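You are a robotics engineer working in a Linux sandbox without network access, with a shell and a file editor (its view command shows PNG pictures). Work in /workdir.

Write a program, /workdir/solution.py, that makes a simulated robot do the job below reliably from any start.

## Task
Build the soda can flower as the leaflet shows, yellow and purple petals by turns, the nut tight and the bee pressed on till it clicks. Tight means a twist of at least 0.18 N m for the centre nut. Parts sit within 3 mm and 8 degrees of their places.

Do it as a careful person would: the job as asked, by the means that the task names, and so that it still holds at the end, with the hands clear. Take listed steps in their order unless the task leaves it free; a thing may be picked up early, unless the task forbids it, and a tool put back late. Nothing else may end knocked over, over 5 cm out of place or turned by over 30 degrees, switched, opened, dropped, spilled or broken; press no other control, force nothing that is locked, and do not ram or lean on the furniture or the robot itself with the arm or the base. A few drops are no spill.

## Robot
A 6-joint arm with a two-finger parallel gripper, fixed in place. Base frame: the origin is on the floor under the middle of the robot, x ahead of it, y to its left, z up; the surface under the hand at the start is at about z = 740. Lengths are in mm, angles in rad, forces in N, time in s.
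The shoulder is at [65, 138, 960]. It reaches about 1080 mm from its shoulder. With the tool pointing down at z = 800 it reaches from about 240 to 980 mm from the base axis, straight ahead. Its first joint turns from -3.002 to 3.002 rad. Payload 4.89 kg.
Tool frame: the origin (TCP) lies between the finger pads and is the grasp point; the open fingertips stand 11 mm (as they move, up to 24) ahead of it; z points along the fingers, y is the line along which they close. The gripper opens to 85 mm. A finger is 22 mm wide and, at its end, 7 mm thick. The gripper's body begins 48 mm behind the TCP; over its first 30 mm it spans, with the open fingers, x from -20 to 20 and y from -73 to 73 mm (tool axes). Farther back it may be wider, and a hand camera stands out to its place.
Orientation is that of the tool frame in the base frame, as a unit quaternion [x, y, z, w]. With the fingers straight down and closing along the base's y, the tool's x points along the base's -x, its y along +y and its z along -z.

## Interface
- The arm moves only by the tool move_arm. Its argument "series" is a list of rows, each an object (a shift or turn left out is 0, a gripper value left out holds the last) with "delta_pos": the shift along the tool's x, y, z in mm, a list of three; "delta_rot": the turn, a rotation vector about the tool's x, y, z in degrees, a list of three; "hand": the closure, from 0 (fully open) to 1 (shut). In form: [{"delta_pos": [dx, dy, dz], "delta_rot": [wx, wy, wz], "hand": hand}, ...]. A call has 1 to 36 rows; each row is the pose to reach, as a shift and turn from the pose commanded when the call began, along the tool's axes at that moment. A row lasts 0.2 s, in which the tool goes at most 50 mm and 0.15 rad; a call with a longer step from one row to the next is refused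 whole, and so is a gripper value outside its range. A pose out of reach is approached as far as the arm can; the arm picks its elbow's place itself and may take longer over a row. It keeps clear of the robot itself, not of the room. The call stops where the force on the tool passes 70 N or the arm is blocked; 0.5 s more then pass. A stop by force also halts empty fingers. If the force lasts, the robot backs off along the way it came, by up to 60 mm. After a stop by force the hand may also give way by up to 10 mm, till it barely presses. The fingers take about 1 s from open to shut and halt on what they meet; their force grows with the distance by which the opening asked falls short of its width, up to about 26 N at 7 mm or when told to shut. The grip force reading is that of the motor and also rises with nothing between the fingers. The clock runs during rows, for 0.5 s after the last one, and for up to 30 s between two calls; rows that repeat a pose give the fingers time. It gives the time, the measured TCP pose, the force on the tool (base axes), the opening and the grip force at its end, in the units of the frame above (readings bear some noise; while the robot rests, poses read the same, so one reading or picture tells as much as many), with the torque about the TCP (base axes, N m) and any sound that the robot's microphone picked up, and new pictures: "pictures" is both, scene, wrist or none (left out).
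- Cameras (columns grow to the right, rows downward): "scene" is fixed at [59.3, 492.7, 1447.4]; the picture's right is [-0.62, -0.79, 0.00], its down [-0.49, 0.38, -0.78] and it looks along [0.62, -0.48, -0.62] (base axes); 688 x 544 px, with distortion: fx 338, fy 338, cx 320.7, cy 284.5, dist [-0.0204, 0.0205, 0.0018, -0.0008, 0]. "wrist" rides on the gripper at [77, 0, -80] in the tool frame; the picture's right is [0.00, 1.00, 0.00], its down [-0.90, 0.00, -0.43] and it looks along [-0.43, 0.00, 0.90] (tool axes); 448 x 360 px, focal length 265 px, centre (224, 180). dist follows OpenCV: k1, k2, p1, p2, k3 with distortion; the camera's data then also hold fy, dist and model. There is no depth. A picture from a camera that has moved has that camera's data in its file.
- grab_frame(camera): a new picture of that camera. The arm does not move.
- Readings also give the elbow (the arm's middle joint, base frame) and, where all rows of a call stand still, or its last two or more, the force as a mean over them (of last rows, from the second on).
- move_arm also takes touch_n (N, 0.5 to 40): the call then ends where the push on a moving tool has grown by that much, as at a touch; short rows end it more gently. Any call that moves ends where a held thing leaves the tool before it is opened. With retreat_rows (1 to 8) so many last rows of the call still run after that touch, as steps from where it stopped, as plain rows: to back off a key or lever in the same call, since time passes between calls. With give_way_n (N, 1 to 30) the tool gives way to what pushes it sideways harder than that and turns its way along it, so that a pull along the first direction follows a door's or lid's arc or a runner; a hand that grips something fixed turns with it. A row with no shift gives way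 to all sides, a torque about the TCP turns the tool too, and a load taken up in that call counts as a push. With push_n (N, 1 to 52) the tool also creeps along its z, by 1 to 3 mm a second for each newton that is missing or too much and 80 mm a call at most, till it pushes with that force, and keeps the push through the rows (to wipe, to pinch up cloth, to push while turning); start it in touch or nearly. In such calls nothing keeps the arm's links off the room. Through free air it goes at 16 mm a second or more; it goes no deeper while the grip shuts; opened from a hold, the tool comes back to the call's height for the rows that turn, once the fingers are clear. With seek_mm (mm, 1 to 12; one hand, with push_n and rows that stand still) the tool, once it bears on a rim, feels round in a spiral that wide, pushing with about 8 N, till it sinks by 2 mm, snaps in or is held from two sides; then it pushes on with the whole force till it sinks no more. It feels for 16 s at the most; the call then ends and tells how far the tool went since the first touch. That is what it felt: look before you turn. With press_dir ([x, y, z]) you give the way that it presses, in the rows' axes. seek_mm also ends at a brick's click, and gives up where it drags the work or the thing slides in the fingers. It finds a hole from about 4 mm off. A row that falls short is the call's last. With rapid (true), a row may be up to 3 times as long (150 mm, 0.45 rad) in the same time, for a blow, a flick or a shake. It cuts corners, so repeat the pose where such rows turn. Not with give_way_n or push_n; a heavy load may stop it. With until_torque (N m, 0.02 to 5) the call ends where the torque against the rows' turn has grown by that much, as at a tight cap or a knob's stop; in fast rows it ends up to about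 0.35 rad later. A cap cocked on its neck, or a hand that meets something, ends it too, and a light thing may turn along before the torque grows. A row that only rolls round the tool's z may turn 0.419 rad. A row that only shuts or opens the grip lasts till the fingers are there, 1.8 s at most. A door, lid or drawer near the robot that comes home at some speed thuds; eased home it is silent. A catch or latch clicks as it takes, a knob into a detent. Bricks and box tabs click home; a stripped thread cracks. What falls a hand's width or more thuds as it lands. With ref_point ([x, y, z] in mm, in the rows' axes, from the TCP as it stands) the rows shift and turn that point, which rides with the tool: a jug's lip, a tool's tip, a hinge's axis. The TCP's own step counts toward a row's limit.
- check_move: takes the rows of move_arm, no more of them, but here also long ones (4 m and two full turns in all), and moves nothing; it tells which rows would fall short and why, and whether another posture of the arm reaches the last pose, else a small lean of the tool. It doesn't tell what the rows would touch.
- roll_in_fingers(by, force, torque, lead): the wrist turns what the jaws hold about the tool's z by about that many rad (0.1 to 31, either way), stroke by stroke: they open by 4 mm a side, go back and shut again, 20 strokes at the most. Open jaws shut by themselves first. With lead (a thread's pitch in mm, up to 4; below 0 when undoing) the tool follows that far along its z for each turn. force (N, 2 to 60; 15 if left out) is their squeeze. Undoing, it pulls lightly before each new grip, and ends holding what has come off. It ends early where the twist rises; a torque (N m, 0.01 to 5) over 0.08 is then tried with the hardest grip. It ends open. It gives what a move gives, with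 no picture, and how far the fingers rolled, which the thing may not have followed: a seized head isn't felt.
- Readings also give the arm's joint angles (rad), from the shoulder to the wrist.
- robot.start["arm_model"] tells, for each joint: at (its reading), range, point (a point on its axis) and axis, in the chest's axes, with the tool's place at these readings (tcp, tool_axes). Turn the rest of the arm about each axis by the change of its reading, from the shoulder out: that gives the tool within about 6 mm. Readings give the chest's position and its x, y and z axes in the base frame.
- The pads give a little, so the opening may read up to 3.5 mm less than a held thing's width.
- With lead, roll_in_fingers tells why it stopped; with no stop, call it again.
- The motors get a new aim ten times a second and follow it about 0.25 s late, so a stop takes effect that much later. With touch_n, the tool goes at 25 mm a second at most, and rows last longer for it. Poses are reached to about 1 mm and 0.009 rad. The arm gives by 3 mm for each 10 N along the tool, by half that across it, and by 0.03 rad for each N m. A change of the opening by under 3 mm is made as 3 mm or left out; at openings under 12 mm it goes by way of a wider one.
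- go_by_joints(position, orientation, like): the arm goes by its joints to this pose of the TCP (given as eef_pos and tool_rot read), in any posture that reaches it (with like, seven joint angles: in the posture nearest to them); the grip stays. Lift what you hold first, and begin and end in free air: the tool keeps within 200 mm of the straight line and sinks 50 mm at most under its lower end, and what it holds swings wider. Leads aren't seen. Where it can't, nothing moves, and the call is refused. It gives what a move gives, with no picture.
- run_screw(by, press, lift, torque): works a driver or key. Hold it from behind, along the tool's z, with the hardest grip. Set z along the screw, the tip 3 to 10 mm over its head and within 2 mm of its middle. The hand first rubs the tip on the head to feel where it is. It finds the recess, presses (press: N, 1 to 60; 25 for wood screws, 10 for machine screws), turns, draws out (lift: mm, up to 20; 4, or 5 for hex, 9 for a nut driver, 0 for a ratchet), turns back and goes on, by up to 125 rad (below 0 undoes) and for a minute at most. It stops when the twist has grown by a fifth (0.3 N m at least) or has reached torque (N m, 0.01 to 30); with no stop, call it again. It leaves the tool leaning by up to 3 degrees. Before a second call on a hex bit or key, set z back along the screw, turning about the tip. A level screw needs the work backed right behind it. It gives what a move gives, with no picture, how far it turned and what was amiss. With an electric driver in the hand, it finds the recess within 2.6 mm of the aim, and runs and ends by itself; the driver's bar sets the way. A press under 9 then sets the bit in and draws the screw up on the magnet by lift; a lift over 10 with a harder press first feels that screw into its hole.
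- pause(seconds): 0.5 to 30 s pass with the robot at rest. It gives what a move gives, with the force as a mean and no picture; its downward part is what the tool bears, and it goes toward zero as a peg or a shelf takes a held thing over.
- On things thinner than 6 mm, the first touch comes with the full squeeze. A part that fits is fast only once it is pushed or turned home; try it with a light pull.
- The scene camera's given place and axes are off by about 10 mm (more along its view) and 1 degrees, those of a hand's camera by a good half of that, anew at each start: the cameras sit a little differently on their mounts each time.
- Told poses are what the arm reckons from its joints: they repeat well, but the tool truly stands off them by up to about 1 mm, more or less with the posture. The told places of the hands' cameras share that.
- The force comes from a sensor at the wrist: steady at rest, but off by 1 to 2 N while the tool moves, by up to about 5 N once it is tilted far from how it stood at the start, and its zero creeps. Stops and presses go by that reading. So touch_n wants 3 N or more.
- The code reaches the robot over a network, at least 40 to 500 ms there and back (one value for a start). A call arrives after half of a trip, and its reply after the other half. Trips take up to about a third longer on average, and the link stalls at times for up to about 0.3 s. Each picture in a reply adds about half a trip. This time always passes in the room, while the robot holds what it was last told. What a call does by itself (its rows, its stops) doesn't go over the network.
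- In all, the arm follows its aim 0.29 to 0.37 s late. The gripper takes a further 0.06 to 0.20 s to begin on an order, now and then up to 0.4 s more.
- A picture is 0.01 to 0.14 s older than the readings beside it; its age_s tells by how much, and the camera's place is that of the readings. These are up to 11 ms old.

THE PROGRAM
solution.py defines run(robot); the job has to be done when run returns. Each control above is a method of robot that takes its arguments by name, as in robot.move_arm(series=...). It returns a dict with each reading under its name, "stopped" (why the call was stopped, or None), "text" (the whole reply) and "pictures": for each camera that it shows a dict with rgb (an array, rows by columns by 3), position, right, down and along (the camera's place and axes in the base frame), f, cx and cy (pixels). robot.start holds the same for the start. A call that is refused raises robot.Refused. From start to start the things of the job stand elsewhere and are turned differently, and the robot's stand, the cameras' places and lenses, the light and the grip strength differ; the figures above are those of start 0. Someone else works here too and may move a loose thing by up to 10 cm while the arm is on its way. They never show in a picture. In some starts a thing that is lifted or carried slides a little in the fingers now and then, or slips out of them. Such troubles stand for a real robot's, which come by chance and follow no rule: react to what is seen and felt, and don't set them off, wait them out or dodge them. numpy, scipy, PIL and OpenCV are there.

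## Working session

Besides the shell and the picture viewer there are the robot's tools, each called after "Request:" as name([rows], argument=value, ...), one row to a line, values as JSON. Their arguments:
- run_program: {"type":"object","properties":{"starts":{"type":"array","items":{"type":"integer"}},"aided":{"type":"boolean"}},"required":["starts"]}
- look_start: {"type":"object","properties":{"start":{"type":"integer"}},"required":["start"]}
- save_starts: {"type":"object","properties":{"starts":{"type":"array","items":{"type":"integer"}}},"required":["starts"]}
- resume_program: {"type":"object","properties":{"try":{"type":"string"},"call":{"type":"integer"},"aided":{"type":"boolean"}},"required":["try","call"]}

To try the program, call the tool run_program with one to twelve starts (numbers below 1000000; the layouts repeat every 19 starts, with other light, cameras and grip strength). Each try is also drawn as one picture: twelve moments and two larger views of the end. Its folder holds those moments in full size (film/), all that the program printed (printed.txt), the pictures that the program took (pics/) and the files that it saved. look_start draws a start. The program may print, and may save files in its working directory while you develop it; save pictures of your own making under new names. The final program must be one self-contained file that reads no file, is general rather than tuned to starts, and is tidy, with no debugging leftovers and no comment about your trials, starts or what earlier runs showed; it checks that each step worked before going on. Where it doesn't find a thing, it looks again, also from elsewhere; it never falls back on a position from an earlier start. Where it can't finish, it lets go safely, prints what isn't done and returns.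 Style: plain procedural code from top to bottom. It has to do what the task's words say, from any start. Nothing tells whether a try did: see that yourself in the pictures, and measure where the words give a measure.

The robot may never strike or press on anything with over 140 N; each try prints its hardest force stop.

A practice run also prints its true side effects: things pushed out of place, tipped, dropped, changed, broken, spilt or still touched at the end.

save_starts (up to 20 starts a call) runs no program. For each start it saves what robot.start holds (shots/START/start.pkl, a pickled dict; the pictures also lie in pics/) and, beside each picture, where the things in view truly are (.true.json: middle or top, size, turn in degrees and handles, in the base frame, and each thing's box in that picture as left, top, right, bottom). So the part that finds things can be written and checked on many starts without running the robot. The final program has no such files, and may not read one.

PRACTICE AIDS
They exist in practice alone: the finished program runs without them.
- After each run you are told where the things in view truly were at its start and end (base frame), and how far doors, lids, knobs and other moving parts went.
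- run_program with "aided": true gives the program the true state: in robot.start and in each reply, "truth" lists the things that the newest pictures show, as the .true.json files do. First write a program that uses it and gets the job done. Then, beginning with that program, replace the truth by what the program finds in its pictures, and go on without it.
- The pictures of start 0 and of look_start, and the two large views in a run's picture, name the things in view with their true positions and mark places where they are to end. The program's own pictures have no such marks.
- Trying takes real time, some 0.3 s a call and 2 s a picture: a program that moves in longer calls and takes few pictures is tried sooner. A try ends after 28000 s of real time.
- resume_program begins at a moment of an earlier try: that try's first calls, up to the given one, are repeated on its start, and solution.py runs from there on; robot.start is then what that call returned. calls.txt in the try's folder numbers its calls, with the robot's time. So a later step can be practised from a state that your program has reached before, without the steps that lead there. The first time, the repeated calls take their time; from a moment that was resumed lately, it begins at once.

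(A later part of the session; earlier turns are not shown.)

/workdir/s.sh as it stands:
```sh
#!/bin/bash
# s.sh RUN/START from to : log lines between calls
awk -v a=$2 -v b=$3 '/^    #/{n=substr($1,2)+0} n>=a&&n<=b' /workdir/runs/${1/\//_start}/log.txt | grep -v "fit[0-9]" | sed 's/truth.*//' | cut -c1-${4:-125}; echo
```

```bash
cd /workdir; for d in runs/061_*; do echo == $d; grep -E '^PROBE|PRINT|thud' $d/log.txt | cut -c1-170; done
```

```text
== runs/061_start0
PRINT Setback: the hub is not where it was
PROBE 0 yellow (0.04 0.35) (0.68 0.66 0.02 0.09 0.55 0.29 0.35 0.37 -0.29)      1
PROBE 4 yellow (-0.49 0.19) (0.52 0.38 -0.14 -0.14 0.32 -0.12 -0.18 -0.63 -0.86) 1 1 1 2 1 11
PROBE 8 yellow (0.28 -0.01) (0.28 0.25 -0.18 -0.30 0.02 0.56 0.80 -0.23 -0.24) 11 11 11 21 11 211
PROBE 2 yellow (0.74 0.90) (0.18 5.53 0.01 -0.34 -0.15 1.10 1.66 0.45 -0.18) 211 122 233 555 675 5565
PROBE 6 yellow (-0.12 0.02) (0.31 0.20 -0.06 -0.39 0.43 0.20 0.28 -0.52 -0.49) 5565 5565 5565 5565 5565 15565
PROBE 7 purple (-0.13 0.08) (0.19 0.15 -0.03 0.01 0.20 0.23 0.27 -0.53 -0.54) 15565 15565 15565 15565 15565 X2452
    #526 978s move  (631.9 -0.1 984.3) (-40 -6 -0) F (1.8 -0.1 -0.3) g 85.2 PIC  heard: thud
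    #527 982s move  (632.1 -19.4 985.3) (40 -6 -0) F (2.1 0.6 -0.2) g 85.2 PIC  heard: thud
   POLL wait 981.8 y-111:925/53 y115:894/5 y-30:894/5 y42:894/5 heard: thud [([643.0, -9.0, 892.0], -66.0, 0)]
PRINT Setback: no yellow is in sight
PRINT Not done from the yellow on: end of experiment
== runs/061_start12
PROBE 2 yellow (-0.08 -0.04) (0.25 0.24 -0.35 -0.28 0.27 0.29 0.32 -0.47 -0.43)      1
PROBE 8 yellow (0.09 0.11) (0.33 0.32 -0.23 -0.25 0.47 0.51 0.41 -0.25 -0.33) 1 1 1 1 1 11
PROBE 6 yellow (0.08 -0.24) (0.08 0.19 -0.38 -0.68 0.19 0.12 0.51 -0.18 -0.35) 11 11 11 12 11 211
PROBE 0 yellow (0.04 -0.12) (0.28 -0.07 -0.46 -0.51 0.20 0.44 0.44 -0.31 -0.36) 211 111 112 211 111 1111
PROBE 4 yellow (0.14 0.02) (0.25 0.32 -0.05 -0.29 0.29 0.54 0.53 -0.18 -0.25) 1111 1111 1111 2121 1111 11111
PROBE 9 purple (0.22 0.14) (0.45 0.25 -0.15 -0.17 0.40 0.57 0.57 -0.13 -0.11) 11111 11111 11111 21112 11111 11111
PROBE 5 purple (0.20 0.39) (0.63 0.54 0.15 0.15 0.62 0.58 0.58 -0.11 -0.18) 11111 11111 11111 12122 11111 11111
PROBE 1 purple (0.30 0.15) (0.49 0.37 0.02 -0.19 0.41 0.72 0.66 -0.11 -0.12) 11111 11111 11111 11221 11111 111111
PROBE 7 purple (0.10 -0.90) (0.49 0.26 -2.29 -1.79 -0.02 0.48 0.49 -0.22 -0.29) 111111 111111 111111 221122 111111 1111121
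PROBE 3 purple (-0.20 0.90) (-0.09 2.94 -0.63 -0.50 -0.01 -0.19 0.49 -0.89 -0.35) 1111111 1111111 1111111 1112121 1111111 1111111
PRINT The flower is built.
== runs/061_start13
PROBE 0 yellow (0.20 0.25) (0.46 0.61 -0.12 0.06 0.28 0.14 0.59 -0.19 -0.16)      1
PROBE 4 yellow (-0.22 0.58) (0.71 0.96 0.21 0.33 0.68 0.04 0.19 -0.62 -0.63) 1 1 1 2 1 11
PROBE 8 yellow (0.17 -0.10) (0.10 -0.11 -0.03 -0.49 0.30 0.52 0.49 -0.12 -0.18) 11 11 12 21 11 111
PROBE 6 yellow (-0.00 0.24) (0.35 0.40 -0.20 -0.13 0.69 0.42 0.40 -0.33 -0.43) 111 111 112 112 111 1111
PROBE 2 yellow (0.07 -0.04) (0.12 0.11 -0.22 -0.31 0.23 0.45 0.46 -0.32 -0.25) 1111 1111 1121 2211 1111 11111
PROBE 7 purple (0.17 -0.24) (-0.02 -0.06 -0.50 -0.87 0.38 0.45 0.50 -0.06 -0.17) 11111 11111 12212 12112 11111 11111
PROBE 3 purple (0.04 0.51) (0.80 0.71 0.35 0.17 0.84 0.15 0.46 -0.28 -0.37) 11111 11111 11111 21212 11111 111111
PROBE 9 purple (0.08 0.09) (0.42 0.42 0.02 -0.50 0.69 0.57 0.59 -0.32 -0.43) 111111 111111 111112 221212 111111 1111111
PROBE 1 purple (0.09 -0.40) (-0.32 0.15 -0.88 -0.94 -0.18 0.51 0.54 -0.24 -0.35) 1111111 1111111 1111111 2122111 1111111 1111111
PROBE 5 purple (0.31 0.53) (0.28 1.40 -0.34 -0.33 0.17 0.85 0.84 -0.05 -0.23) 1111111 1111111 1111111 1221221 1111111 11111111
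PRINT The flower is built.
== runs/061_start24
    #62 151s move  (799.7 -137.9 983.9) (4 0 -0) F (-0.1 1.0 0.4) g 0.0  stopped in row 10: the held thing left the tool; the commanded pose is now the measured one heard
PRINT Setback: the leaves slipped out of the fingers
PRINT Setback: the leaves cannot be gripped where it lies
PRINT Setback: the leaves cannot be gripped where it lies
PRINT Setback: the leaves cannot be gripped where it lies
PRINT Setback: the leaves cannot be gripped where it lies
PRINT Not done from the leaves on: the leaves cannot be gripped where it lies
== runs/061_start29
PROBE 2 yellow (0.12 0.42) (0.74 0.89 -0.05 0.06 0.78 0.49 0.40 -0.25 -0.13)      1
PROBE 8 yellow (-0.05 0.07) (0.34 0.33 -0.27 -0.27 0.40 0.27 0.27 -0.35 -0.38) 1 1 1 2 1 21
PROBE 4 yellow (-0.32 0.40) (0.69 0.73 0.07 0.17 0.44 -0.03 0.00 -0.65 -0.59) 21 11 11 21 11 111
PROBE 6 yellow (0.01 0.09) (0.35 0.55 -0.11 -0.36 0.49 0.36 0.38 -0.23 -0.37) 111 111 111 112 111 1111
PROBE 0 yellow (0.26 -0.14) (0.17 0.08 -0.42 -0.49 0.21 0.64 0.66 -0.15 -0.13) 1111 1111 1111 2211 1111 11111
PRINT Setback: the stem is not where it was
PRINT Not done from the purple on: end of experiment
== runs/061_start44
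PROBE 0 yellow (0.26 0.05) (0.33 0.43 -0.33 -0.09 0.41 0.50 0.58 0.03 -0.06)      1
PROBE 6 yellow (0.24 0.17) (0.56 0.44 -0.22 0.01 0.41 0.17 0.65 -0.16 -0.10) 1 1 1 2 1 11
PROBE 4 yellow (0.48 0.24) (0.33 0.38 0.24 0.11 0.37 0.58 0.81 0.88 0.07) 11 13 23 55 55 555
PROBE 8 yellow (-0.02 -0.02) (0.10 -0.06 -0.17 -0.45 0.41 0.32 0.32 -0.32 -0.36) 555 555 555 555 555 1555
PROBE 2 yellow (0.00 0.28) (0.56 0.64 -0.08 -0.08 0.63 0.34 0.34 -0.28 -0.34) 1555 1555 1555 2556 1555 11555
PROBE 9 purple (0.49 0.14) (0.51 0.26 -0.23 -0.00 0.18 0.66 0.81 0.19 0.17) 11555 11555 11555 11555 11555 11555
PROBE 5 purple (0.07 0.37) (0.59 0.67 0.02 0.13 0.72 0.52 0.48 -0.31 -0.38) 11555 11555 11555 11555 11555 11555
PROBE 3 purple (0.02 0.11) (0.45 0.44 -0.09 -0.23 0.32 0.50 0.46 -0.37 -0.47) 11555 11555 11555 12455 11555 115552
PROBE 1 purple (0.19 0.84) (0.83 2.21 -0.53 -0.53 -0.03 0.68 0.59 0.17 -0.31) 115551 115551 115551 125461 115551 1155521
PROBE 7 purple (0.31 0.29) (0.50 0.39 0.23 0.02 0.56 -0.03 0.72 -0.10 -0.04) 1155521 1155511 1155511 2155522 1155511 1155511
PRINT The flower is built.
== runs/061_start53
PRINT Setback: the hub is not where it was
PROBE 0 yellow (0.19 -0.16) (0.25 0.08 -0.52 -0.58 0.19 0.14 0.56 -0.17 -0.13)      5
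PROBE 4 yellow (-0.18 0.05) (0.46 0.28 -0.20 -0.36 0.32 0.30 0.29 -0.58 -0.66) 5 5 5 5 5 55
PROBE 8 yellow (0.37 0.07) (0.28 0.27 -0.35 -0.35 0.50 0.59 0.73 0.01 0.04) 55 55 55 55 55 155
PROBE 6 yellow (-0.24 -0.01) (0.20 0.19 -0.30 -0.49 0.47 0.16 0.13 -0.54 -0.64) 155 155 155 155 155 2155
PROBE 2 yellow (-0.23 -0.14) (0.14 0.21 -0.46 -0.49 0.19 -0.27 0.25 -0.66 -0.71) 1155 1155 1155 2255 1155 11155
PROBE 7 purple (0.46 0.03) (0.31 0.45 -0.22 -0.39 0.32 0.87 0.83 0.06 0.15) 11155 11155 11155 21155 11155 111555
PROBE 1 purple (0.27 -0.28) (0.06 0.09 -0.55 -0.64 -0.21 0.53 0.58 0.00 -0.04) 111555 111555 111555 122555 111555 111555
PROBE 5 purple (0.45 0.26) (0.19 1.11 -0.55 -0.60 0.24 0.66 0.83 0.08 0.06) 111555 111555 112555 212465 111555 1115515
PROBE 9 purple (0.12 -0.60) (-0.35 -0.35 -0.68 -0.93 -0.27 0.51 0.55 -0.07 -0.32) 1115515 1115515 1115515 2215525 1115515 11155215
PRINT Setback: the purple is not where it was
PRINT Not done from the purple on: end of experiment
== runs/061_start8
    #56 129s move  (654.9 -150.2 930.2) (-9 1 -0) F (0.6 0.0 0.0) g 30.1   heard: thud
PRINT Setback: the leaves is not where it was
PROBE 6 yellow (0.21 -0.24) (0.10 0.10 -0.63 -0.61 0.15 0.63 0.62 -0.11 -0.22)      5
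PROBE 0 yellow (0.28 -0.06) (-0.02 -0.10 -0.04 -0.34 0.22 0.60 0.64 -0.07 -0.08) 5 5 5 5 5 55
PROBE 2 yellow (0.22 0.01) (0.40 0.38 -0.37 -0.24 0.20 0.41 0.53 -0.08 -0.10) 55 55 55 55 55 555
PROBE 4 yellow (-0.16 -0.24) (0.14 -0.02 -0.62 -0.55 0.13 0.18 0.22 -0.54 -0.53) 555 555 555 555 555 5555
PROBE 8 yellow (0.15 0.01) (0.38 0.13 -0.21 -0.37 0.35 0.61 0.60 -0.31 -0.30) 5555 5555 5555 5555 5555 51555
PROBE 9 purple (0.09 -0.18) (0.16 -0.06 -0.28 -0.51 0.09 0.42 0.43 -0.14 -0.24) 51555 51555 51555 51555 51555 51555
PROBE 3 purple (-0.01 0.48) (0.75 0.82 0.15 0.43 0.54 0.25 0.22 -0.26 -0.26) 51555 51555 51555 42545 52555 51555
    #630 1230s move  (661.5 -193.6 926.1) (7 0 -0) F (-0.6 -1.0 -1.2) g 18.4   heard: thud, thud
    #631 1232s move  (661.3 -193.9 955.8) (7 0 -0) F (-0.6 -1.3 -1.6) g 18.4 PIC  heard: thud, thud
   POLL up 1232.1 y29:894/5 heard: thud, thud [([656.0, -151.0, 892.0], -79.0, 0)]
PROBE 7 purple (0.17 0.33) (0.70 0.50 -0.05 -0.01 0.50 0.60 0.62 -0.19 -0.27) 51555 51555 51555 51555 51555 5
PRINT Setback: no yellow is in sight
PRINT Not done from the yellow on: end of experiment
```

```bash
cd /workdir
./s.sh 061/8 618 632 | cut -c1-170; ./s.sh 061/0 514 526 | cut -c1-170; grep touched runs/061_start8/log.txt | tail -1;  grep touched runs/061_start0/log.txt | tail -1
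```

```text
    #618 1211s move  (661.8 -193.5 944.3) (7 -0 -0) F (-0.2 -1.1 -1.3) g 12.8  
    #619 1213s move  (662.0 -193.1 938.1) (7 -0 -0) F (-0.8 -1.1 -1.1) g 12.8 PIC 
  tab (-0.57 0.81 1.60) 0.77 (655.9 -150.1 879.1)(24.6 -0.0 0.0)
    #620 1215s move  (661.3 -193.8 937.6) (7 -0 -0) F (-0.3 -1.1 -1.3) g 12.8 PIC 
  tab (0.07 0.05 1.10) 0.77 (655.9 -150.1 879.1)(24.6 -0.0 0.0)
    #621 1217s move  (661.6 -194.1 937.8) (7 -0 -0) F (-1.0 -1.2 -1.0) g 12.8 PIC 
  tab (0.42 0.38 1.30) 0.77 (655.9 -150.1 879.1)(24.5 -0.0 0.0)
    #622 1220s move  (661.4 -193.9 937.9) (7 -0 -0) F (-0.5 -1.2 -1.1) g 12.8 PIC 
  tab (0.17 0.18 1.40) 0.79 (655.8 -150.1 879.1)(24.6 -0.0 0.0)
    #623 1221s move  (661.5 -193.8 935.9) (7 -0 -0) F (-0.7 -1.2 -1.2) g 12.8  
    #624 1222s move  (661.3 -193.8 933.7) (7 -0 -0) F (-0.8 -0.9 -1.3) g 12.8  
    #625 1223s move  (661.5 -193.7 931.8) (7 -0 -0) F (-0.3 -1.1 -0.6) g 12.8  
    #626 1225s move  (661.4 -193.7 929.9) (7 -0 -0) F (-1.1 -1.0 -0.5) g 12.8  
    #627 1226s move  (661.6 -193.8 928.0) (7 -0 -0) F (-0.5 -1.2 -1.0) g 12.8  
    #628 1227s move  (661.5 -193.7 926.1) (7 -0 -0) F (-0.4 -1.2 -1.2) g 12.8  
VARIANT 0 s7 (0.43 0.09 -11.10) -
    #629 1228s move  (661.4 -193.6 926.1) (7 -0 -0) F (-0.5 -1.3 -1.2) g 12.8 PIC 
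   POLL in 1228.2 y169:894/5 y-48:895/1 y24:894/5 y97:894/5 y-120:894/5 [([656.0, -151.0, 892.0], -84.0, 0)]
 let_go
    #630 1230s move  (661.5 -193.6 926.1) (7 0 -0) F (-0.6 -1.0 -1.2) g 18.4   heard: thud, thud
    #631 1232s move  (661.3 -193.9 955.8) (7 0 -0) F (-0.6 -1.3 -1.6) g 18.4 PIC  heard: thud, thud
   POLL up 1232.1 y29:894/5 heard: thud, thud [([656.0, -151.0, 892.0], -79.0, 0)]
PROBE 7 purple (0.17 0.33) (0.70 0.50 -0.05 -0.01 0.50 0.60 0.62 -0.19 -0.27) 51555 51555 51555 51555 51555 5
 find_flower
    #632 1235s move  (649.0 -137.4 984.8) (-60 -6 0) F (-0.4 -1.8 -1.6) g 85.1 PIC 

    #514 959s move  (659.6 -49.8 945.2) (22 0 0) F (2.0 -0.2 -0.3) g 12.8  
    #515 961s move  (660.1 -50.0 938.6) (22 0 0) F (2.0 -0.1 0.1) g 12.8 PIC 
  tab (-0.48 0.62 0.80) 0.83 (643.3 -9.7 879.3)(40.3 -0.0 0.0)
    #516 964s move  (659.7 -50.6 939.3) (22 0 0) F (1.6 0.0 0.2) g 12.8 PIC 
  tab (0.04 0.01 1.50) 0.85 (643.3 -9.6 879.3)(40.4 -0.0 0.0)
    #517 965s move  (659.8 -50.5 936.9) (22 0 0) F (1.9 -0.4 0.3) g 12.8  
    #518 966s move  (659.8 -50.6 935.1) (22 0 0) F (1.9 -0.4 0.1) g 12.8  
    #519 967s move  (659.9 -50.5 933.2) (22 0 0) F (2.1 -0.1 0.3) g 12.8  
    #520 968s move  (659.8 -50.7 931.1) (22 0 0) F (2.0 0.0 -0.2) g 12.8  
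    #521 970s move  (659.7 -50.5 929.0) (22 0 0) F (1.7 0.0 0.3) g 12.8  
    #522 971s move  (659.7 -50.4 927.0) (22 0 0) F (1.8 -0.3 0.5) g 12.8  
VARIANT 0 s7 (0.04 -0.15 -10.84) -
    #523 972s move  (659.7 -50.4 927.0) (22 0 0) F (1.6 -0.2 0.4) g 12.8 PIC 
   POLL in 971.7 y-104:895/1 y113:894/5 y-31:894/5 y-175:895/6 y41:894/5 [([643.0, -9.0, 892.0], -67.0, 0)]
 let_go
    #524 974s move  (659.7 -50.4 927.0) (22 0 0) F (1.5 -0.1 0.4) g 18.4  
    #525 975s move  (659.6 -50.4 956.9) (22 0 0) F (1.6 -0.3 -0.3) g 18.4 PIC 
   POLL up 975.3 y-104:924/47 y112:897/2 y-32:895/4 y-176:894/5 y39:895/2 [([643.0, -8.0, 892.0], -68.0, 0)]
PROBE 7 purple (-0.13 0.08) (0.19 0.15 -0.03 0.01 0.20 0.23 0.27 -0.53 -0.54) 15565 15565 15565 15565 15565 X2452
 find_flower
    #526 978s move  (631.9 -0.1 984.3) (-40 -6 -0) F (1.8 -0.1 -0.3) g 85.2 PIC  heard: thud

  touched 977.30 predicted 978.13
  touched 978.60 predicted 978.49
```

```bash
cd /workdir && wc -l src/*.py && cat build.sh
```

```text
    14 src/10_head.py
   208 src/20_motion.py
   208 src/30_vision.py
   270 src/40_parts.py
   129 src/50_survey.py
   255 src/60_plan.py
   495 src/70_actions.py
    97 src/80_run.py
    22 src/exp_survey.py
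    14 src/exp_util.py
    80 src/x_dev.py
    46 src/x_exp1.py
    29 src/x_exp10.py
    23 src/x_exp2.py
    26 src/x_exp3.py
    13 src/x_exp4.py
    29 src/x_exp5.py
    14 src/x_exp6.py
    27 src/x_exp7.py
    37 src/x_exp8.py
    34 src/x_exp9.py
    26 src/x_res.py
    37 src/x_res2.py
    50 src/x_res3.py
    37 src/x_res4.py
    31 src/x_res5.py
  2251 total
#!/bin/bash
cd /workdir; cat src/[0-9]*.py > solution.py; [ "$1" = dev ] && cat src/x_dev.py >> solution.py; python3 -c "import ast;ast.parse(open('solution.py').read())"; wc -l solution.py
```

```bash
cd /workdir && cat src/10_head.py src/20_motion.py
```

```text
"""Builds the soda can flower with one arm and its wrist camera.

Lengths are in mm, angles in degrees unless a name says otherwise. A pose is a
pair (position, rotation matrix) in the base frame.
"""
from types import SimpleNamespace

import cv2
import numpy as np
from scipy.optimize import least_squares
from scipy.spatial import cKDTree
from scipy.spatial.distance import cdist
from scipy.spatial.transform import Rotation

# ---------------------------------------------------------------- geometry

UP = np.array([0.0, 0.0, 1.0])
TOOL_DOWN = np.diag([-1.0, 1.0, -1.0])
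CAMERA_AT = np.array([77.0, 0.0, -80.0])
CAMERA_AXES = np.array([[0.0, 1.0, 0.0], [-0.9028, 0.0, -0.43], [-0.43, 0.0, 0.9028]]).T

state = SimpleNamespace()


class Stuck(Exception):
    """The job cannot go on."""


class Setback(Exception):
    """A step did not work, or a thing is not where it was; a new look round may help."""


def unit(v):
    return v / (np.linalg.norm(v, axis=-1, keepdims=True) + 1e-12)


def wrap(angle, period=360.0):
    return (angle + period / 2) % period - period / 2


def turn(vector):
    """Rotation matrix of a rotation vector in degrees."""
    return Rotation.from_rotvec(np.radians(vector)).as_matrix()


def heading(v):
    return np.degrees(np.arctan2(v[1], v[0]))


def spoke(angle):
    """Level unit vectors at these headings."""
    a = np.radians(angle)
    return np.stack([np.cos(a), np.sin(a), 0.0 * a], -1)


def angle_between(a, b):
    return np.degrees(np.arccos(np.clip(unit(a) @ unit(b), -1, 1)))


def level(point, z):
    return np.array([point[0], point[1], z], float)


def apart(a, b):
    return np.hypot(a[0] - b[0], a[1] - b[1])


def attitude(yaw, pitch=0.0, roll=0.0):
    return turn([0, 0, yaw]) @ turn([0, pitch, 0]) @ turn([roll, 0, 0])


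def compose(outer, inner):
    return outer[0] + outer[1] @ inner[0], outer[1] @ inner[1]


def inverse(pose):
    return -pose[1].T @ pose[0], pose[1].T


def shifted(pose, shift):
    return pose[0] + shift, pose[1]


def backed(pose, distance):
    """The tool pose drawn back along its fingers."""
    return shifted(pose, -distance * pose[1][:, 2])


def swing(a, b):
    """The angle between two orientations."""
    return np.degrees(np.arccos(np.clip((np.trace(a.T @ b) - 1) / 2, -1, 1)))


def downward(yaw=0.0, pitch=0.0):
    """Tool pointing down; its camera looks along the heading yaw, raised by pitch."""
    return attitude(yaw, -pitch) @ TOOL_DOWN


def fingertip(gap):
    """How far the fingertips stand ahead of the TCP at this opening."""
    return np.interp(gap, [0, 14, 26, 43, 60, 85], [24.0, 24.1, 23.7, 22.2, 19.0, 11.0])


# ---------------------------------------------------------------- arm

def arm_posture(p, R):
    """First and last joint angle, spare reach (none if the arm would meet itself), and points along the wrist and forearm."""
    centre = p - 242 * R[:, 2]
    out = centre - state.shoulder
    first = heading(out) - np.degrees(np.arcsin(min(1.0, 133.5 / np.hypot(out[0], out[1]))))
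    side = spoke(first + 90)
    inward = unit(np.cross(side, R[:, 2]))
    last = np.degrees(np.arctan2(np.cross(inward, R[:, 0]) @ R[:, 2], inward @ R[:, 0]))
    knuckle = centre + 100 * inward
    forearm_end = knuckle - 133.5 * side
    span = np.linalg.norm(forearm_end - state.shoulder)
    links = np.array([centre, knuckle, knuckle - 70 * side, forearm_end])
    folded = min(span, np.hypot(out[0], out[1])) < 190 or abs(R[:, 2] @ side) > 0.87
    return first, last, -np.inf if folded else 812 - span, links


def lean_and_yaw(p, R):
    """Splits an orientation into a lean from the vertical and a yaw that the last joint can follow."""
    axis = np.cross(-UP, R[:, 2])
    lean = unit(axis) * angle_between(-UP, R[:, 2])
    yaw = heading((turn(-lean) @ R @ TOOL_DOWN)[:, 0])
    first, last, _, _ = arm_posture(p, R)
    return lean, first - last + wrap(yaw - first + last)


def poses_between(start, end, step=45.0):
    (p0, R0), (p1, R1) = start, end
    lean0, yaw0 = lean_and_yaw(p0, R0)
    lean1, yaw1 = lean_and_yaw(p1, R1)
    sweep = np.linalg.norm(lean1 - lean0) + abs(yaw1 - yaw0)
    count = int(max(1, np.ceil(np.linalg.norm(p1 - p0) / step), np.ceil(sweep / 7.8)))
    return [(p0 + s * (p1 - p0), turn(lean0 + s * (lean1 - lean0)) @ downward(yaw0 + s * (yaw1 - yaw0)))
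            for s in np.arange(1, count + 1) / count]


def tool_pose():
    return np.array(state.reply["eef_pos"], float), Rotation.from_quat(state.reply["tool_rot"]).as_matrix()


def finger_gap():
    return state.reply["finger_gap"]


def take_reply(reply, aim=None):
    """Keeps the reply and follows the commanded pose, which the rows are counted from."""
    state.reply = reply
    p, R = tool_pose()
    if aim is None or reply["stopped"] or np.linalg.norm(p - aim[0]) > 2.5:
        state.aim = (p, R)
    else:
        drift = Rotation.from_matrix(R @ aim[1].T).as_rotvec(degrees=True)
        state.aim = (aim[0] + 0.3 * (p - aim[0]), turn(0.3 * drift) @ aim[1])
    return reply


def run_poses(poses, gap=None, look=False, **options):
    """Drives through the poses; tells whether the arm got to the end."""
    for begin in range(0, len(poses), 36):
        p0, R0 = state.aim
        part = poses[begin:begin + 36]
        rows = [{"delta_pos": (R0.T @ (p - p0)).tolist(),
                 "delta_rot": Rotation.from_matrix(R0.T @ R).as_rotvec(degrees=True).tolist()} for p, R in part]
        if gap is not None:
            for row in rows:
                row["hand"] = float(np.clip(1 - gap / 85, 0, 1))
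        pictures = "wrist" if look and begin + 36 >= len(poses) else "none"
        reply = take_reply(state.robot.move_arm(series=rows, pictures=pictures, **options), part[-1])
        if state.load and "left the tool" in (reply["stopped"] or ""):
            raise Setback("the " + state.load.kind + " slipped out of the fingers")
        if reply["stopped"] or np.linalg.norm(tool_pose()[0] - part[-1][0]) > 8:
            return False
    return True


def move(pose, step=45.0, **options):
    """Straight move of the TCP."""
    poses = poses_between(state.aim, pose, step)
    return run_poses(poses + poses[-1:], **options)


def feel(pose, step=4.5, force=4):
    """Slow straight move that ends at a touch; tells whether it met nothing."""
    return run_poses(poses_between(state.aim, pose, step), touch_n=force)


def hover(pose, miss, look=False):
    """Comes to rest at the tool pose; miss gives the error that is left, and its ratio to what is allowed.

    The joints stick, so the tool comes down the same way again and again until it stands true.
    """
    side = spoke(heading(pose[0]) + 45)
    move(shifted(pose, 6 * UP), step=12)
    correction = -6 * UP
    for attempt in range(16):
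        run_poses([shifted(state.aim, correction + shift) for shift in (6 * UP + 4.5 * side, 6 * UP, 3 * UP, 0, 0, 0)], look=look)
        error, ratio = miss()
        if ratio < 1 + attempt / 12:
            break
        correction = -error * max(0.25, 0.8 / (1 + attempt))
    return error


def sink(depth, force):
    """Goes straight down in short steps; tells whether it got that deep with less than this force."""
    rest, count = np.array(state.reply["wrist_force"]), int(np.ceil(depth / 2.2))
    for _ in range(count):
        run_poses([shifted(state.aim, -depth / count * UP)] * 2)
        if np.linalg.norm(state.reply["wrist_force"] - rest) > force:
            return False
    return True


def set_gap(gap, look=False):
    run_poses([state.aim], gap=gap, look=look)
    return finger_gap()
```

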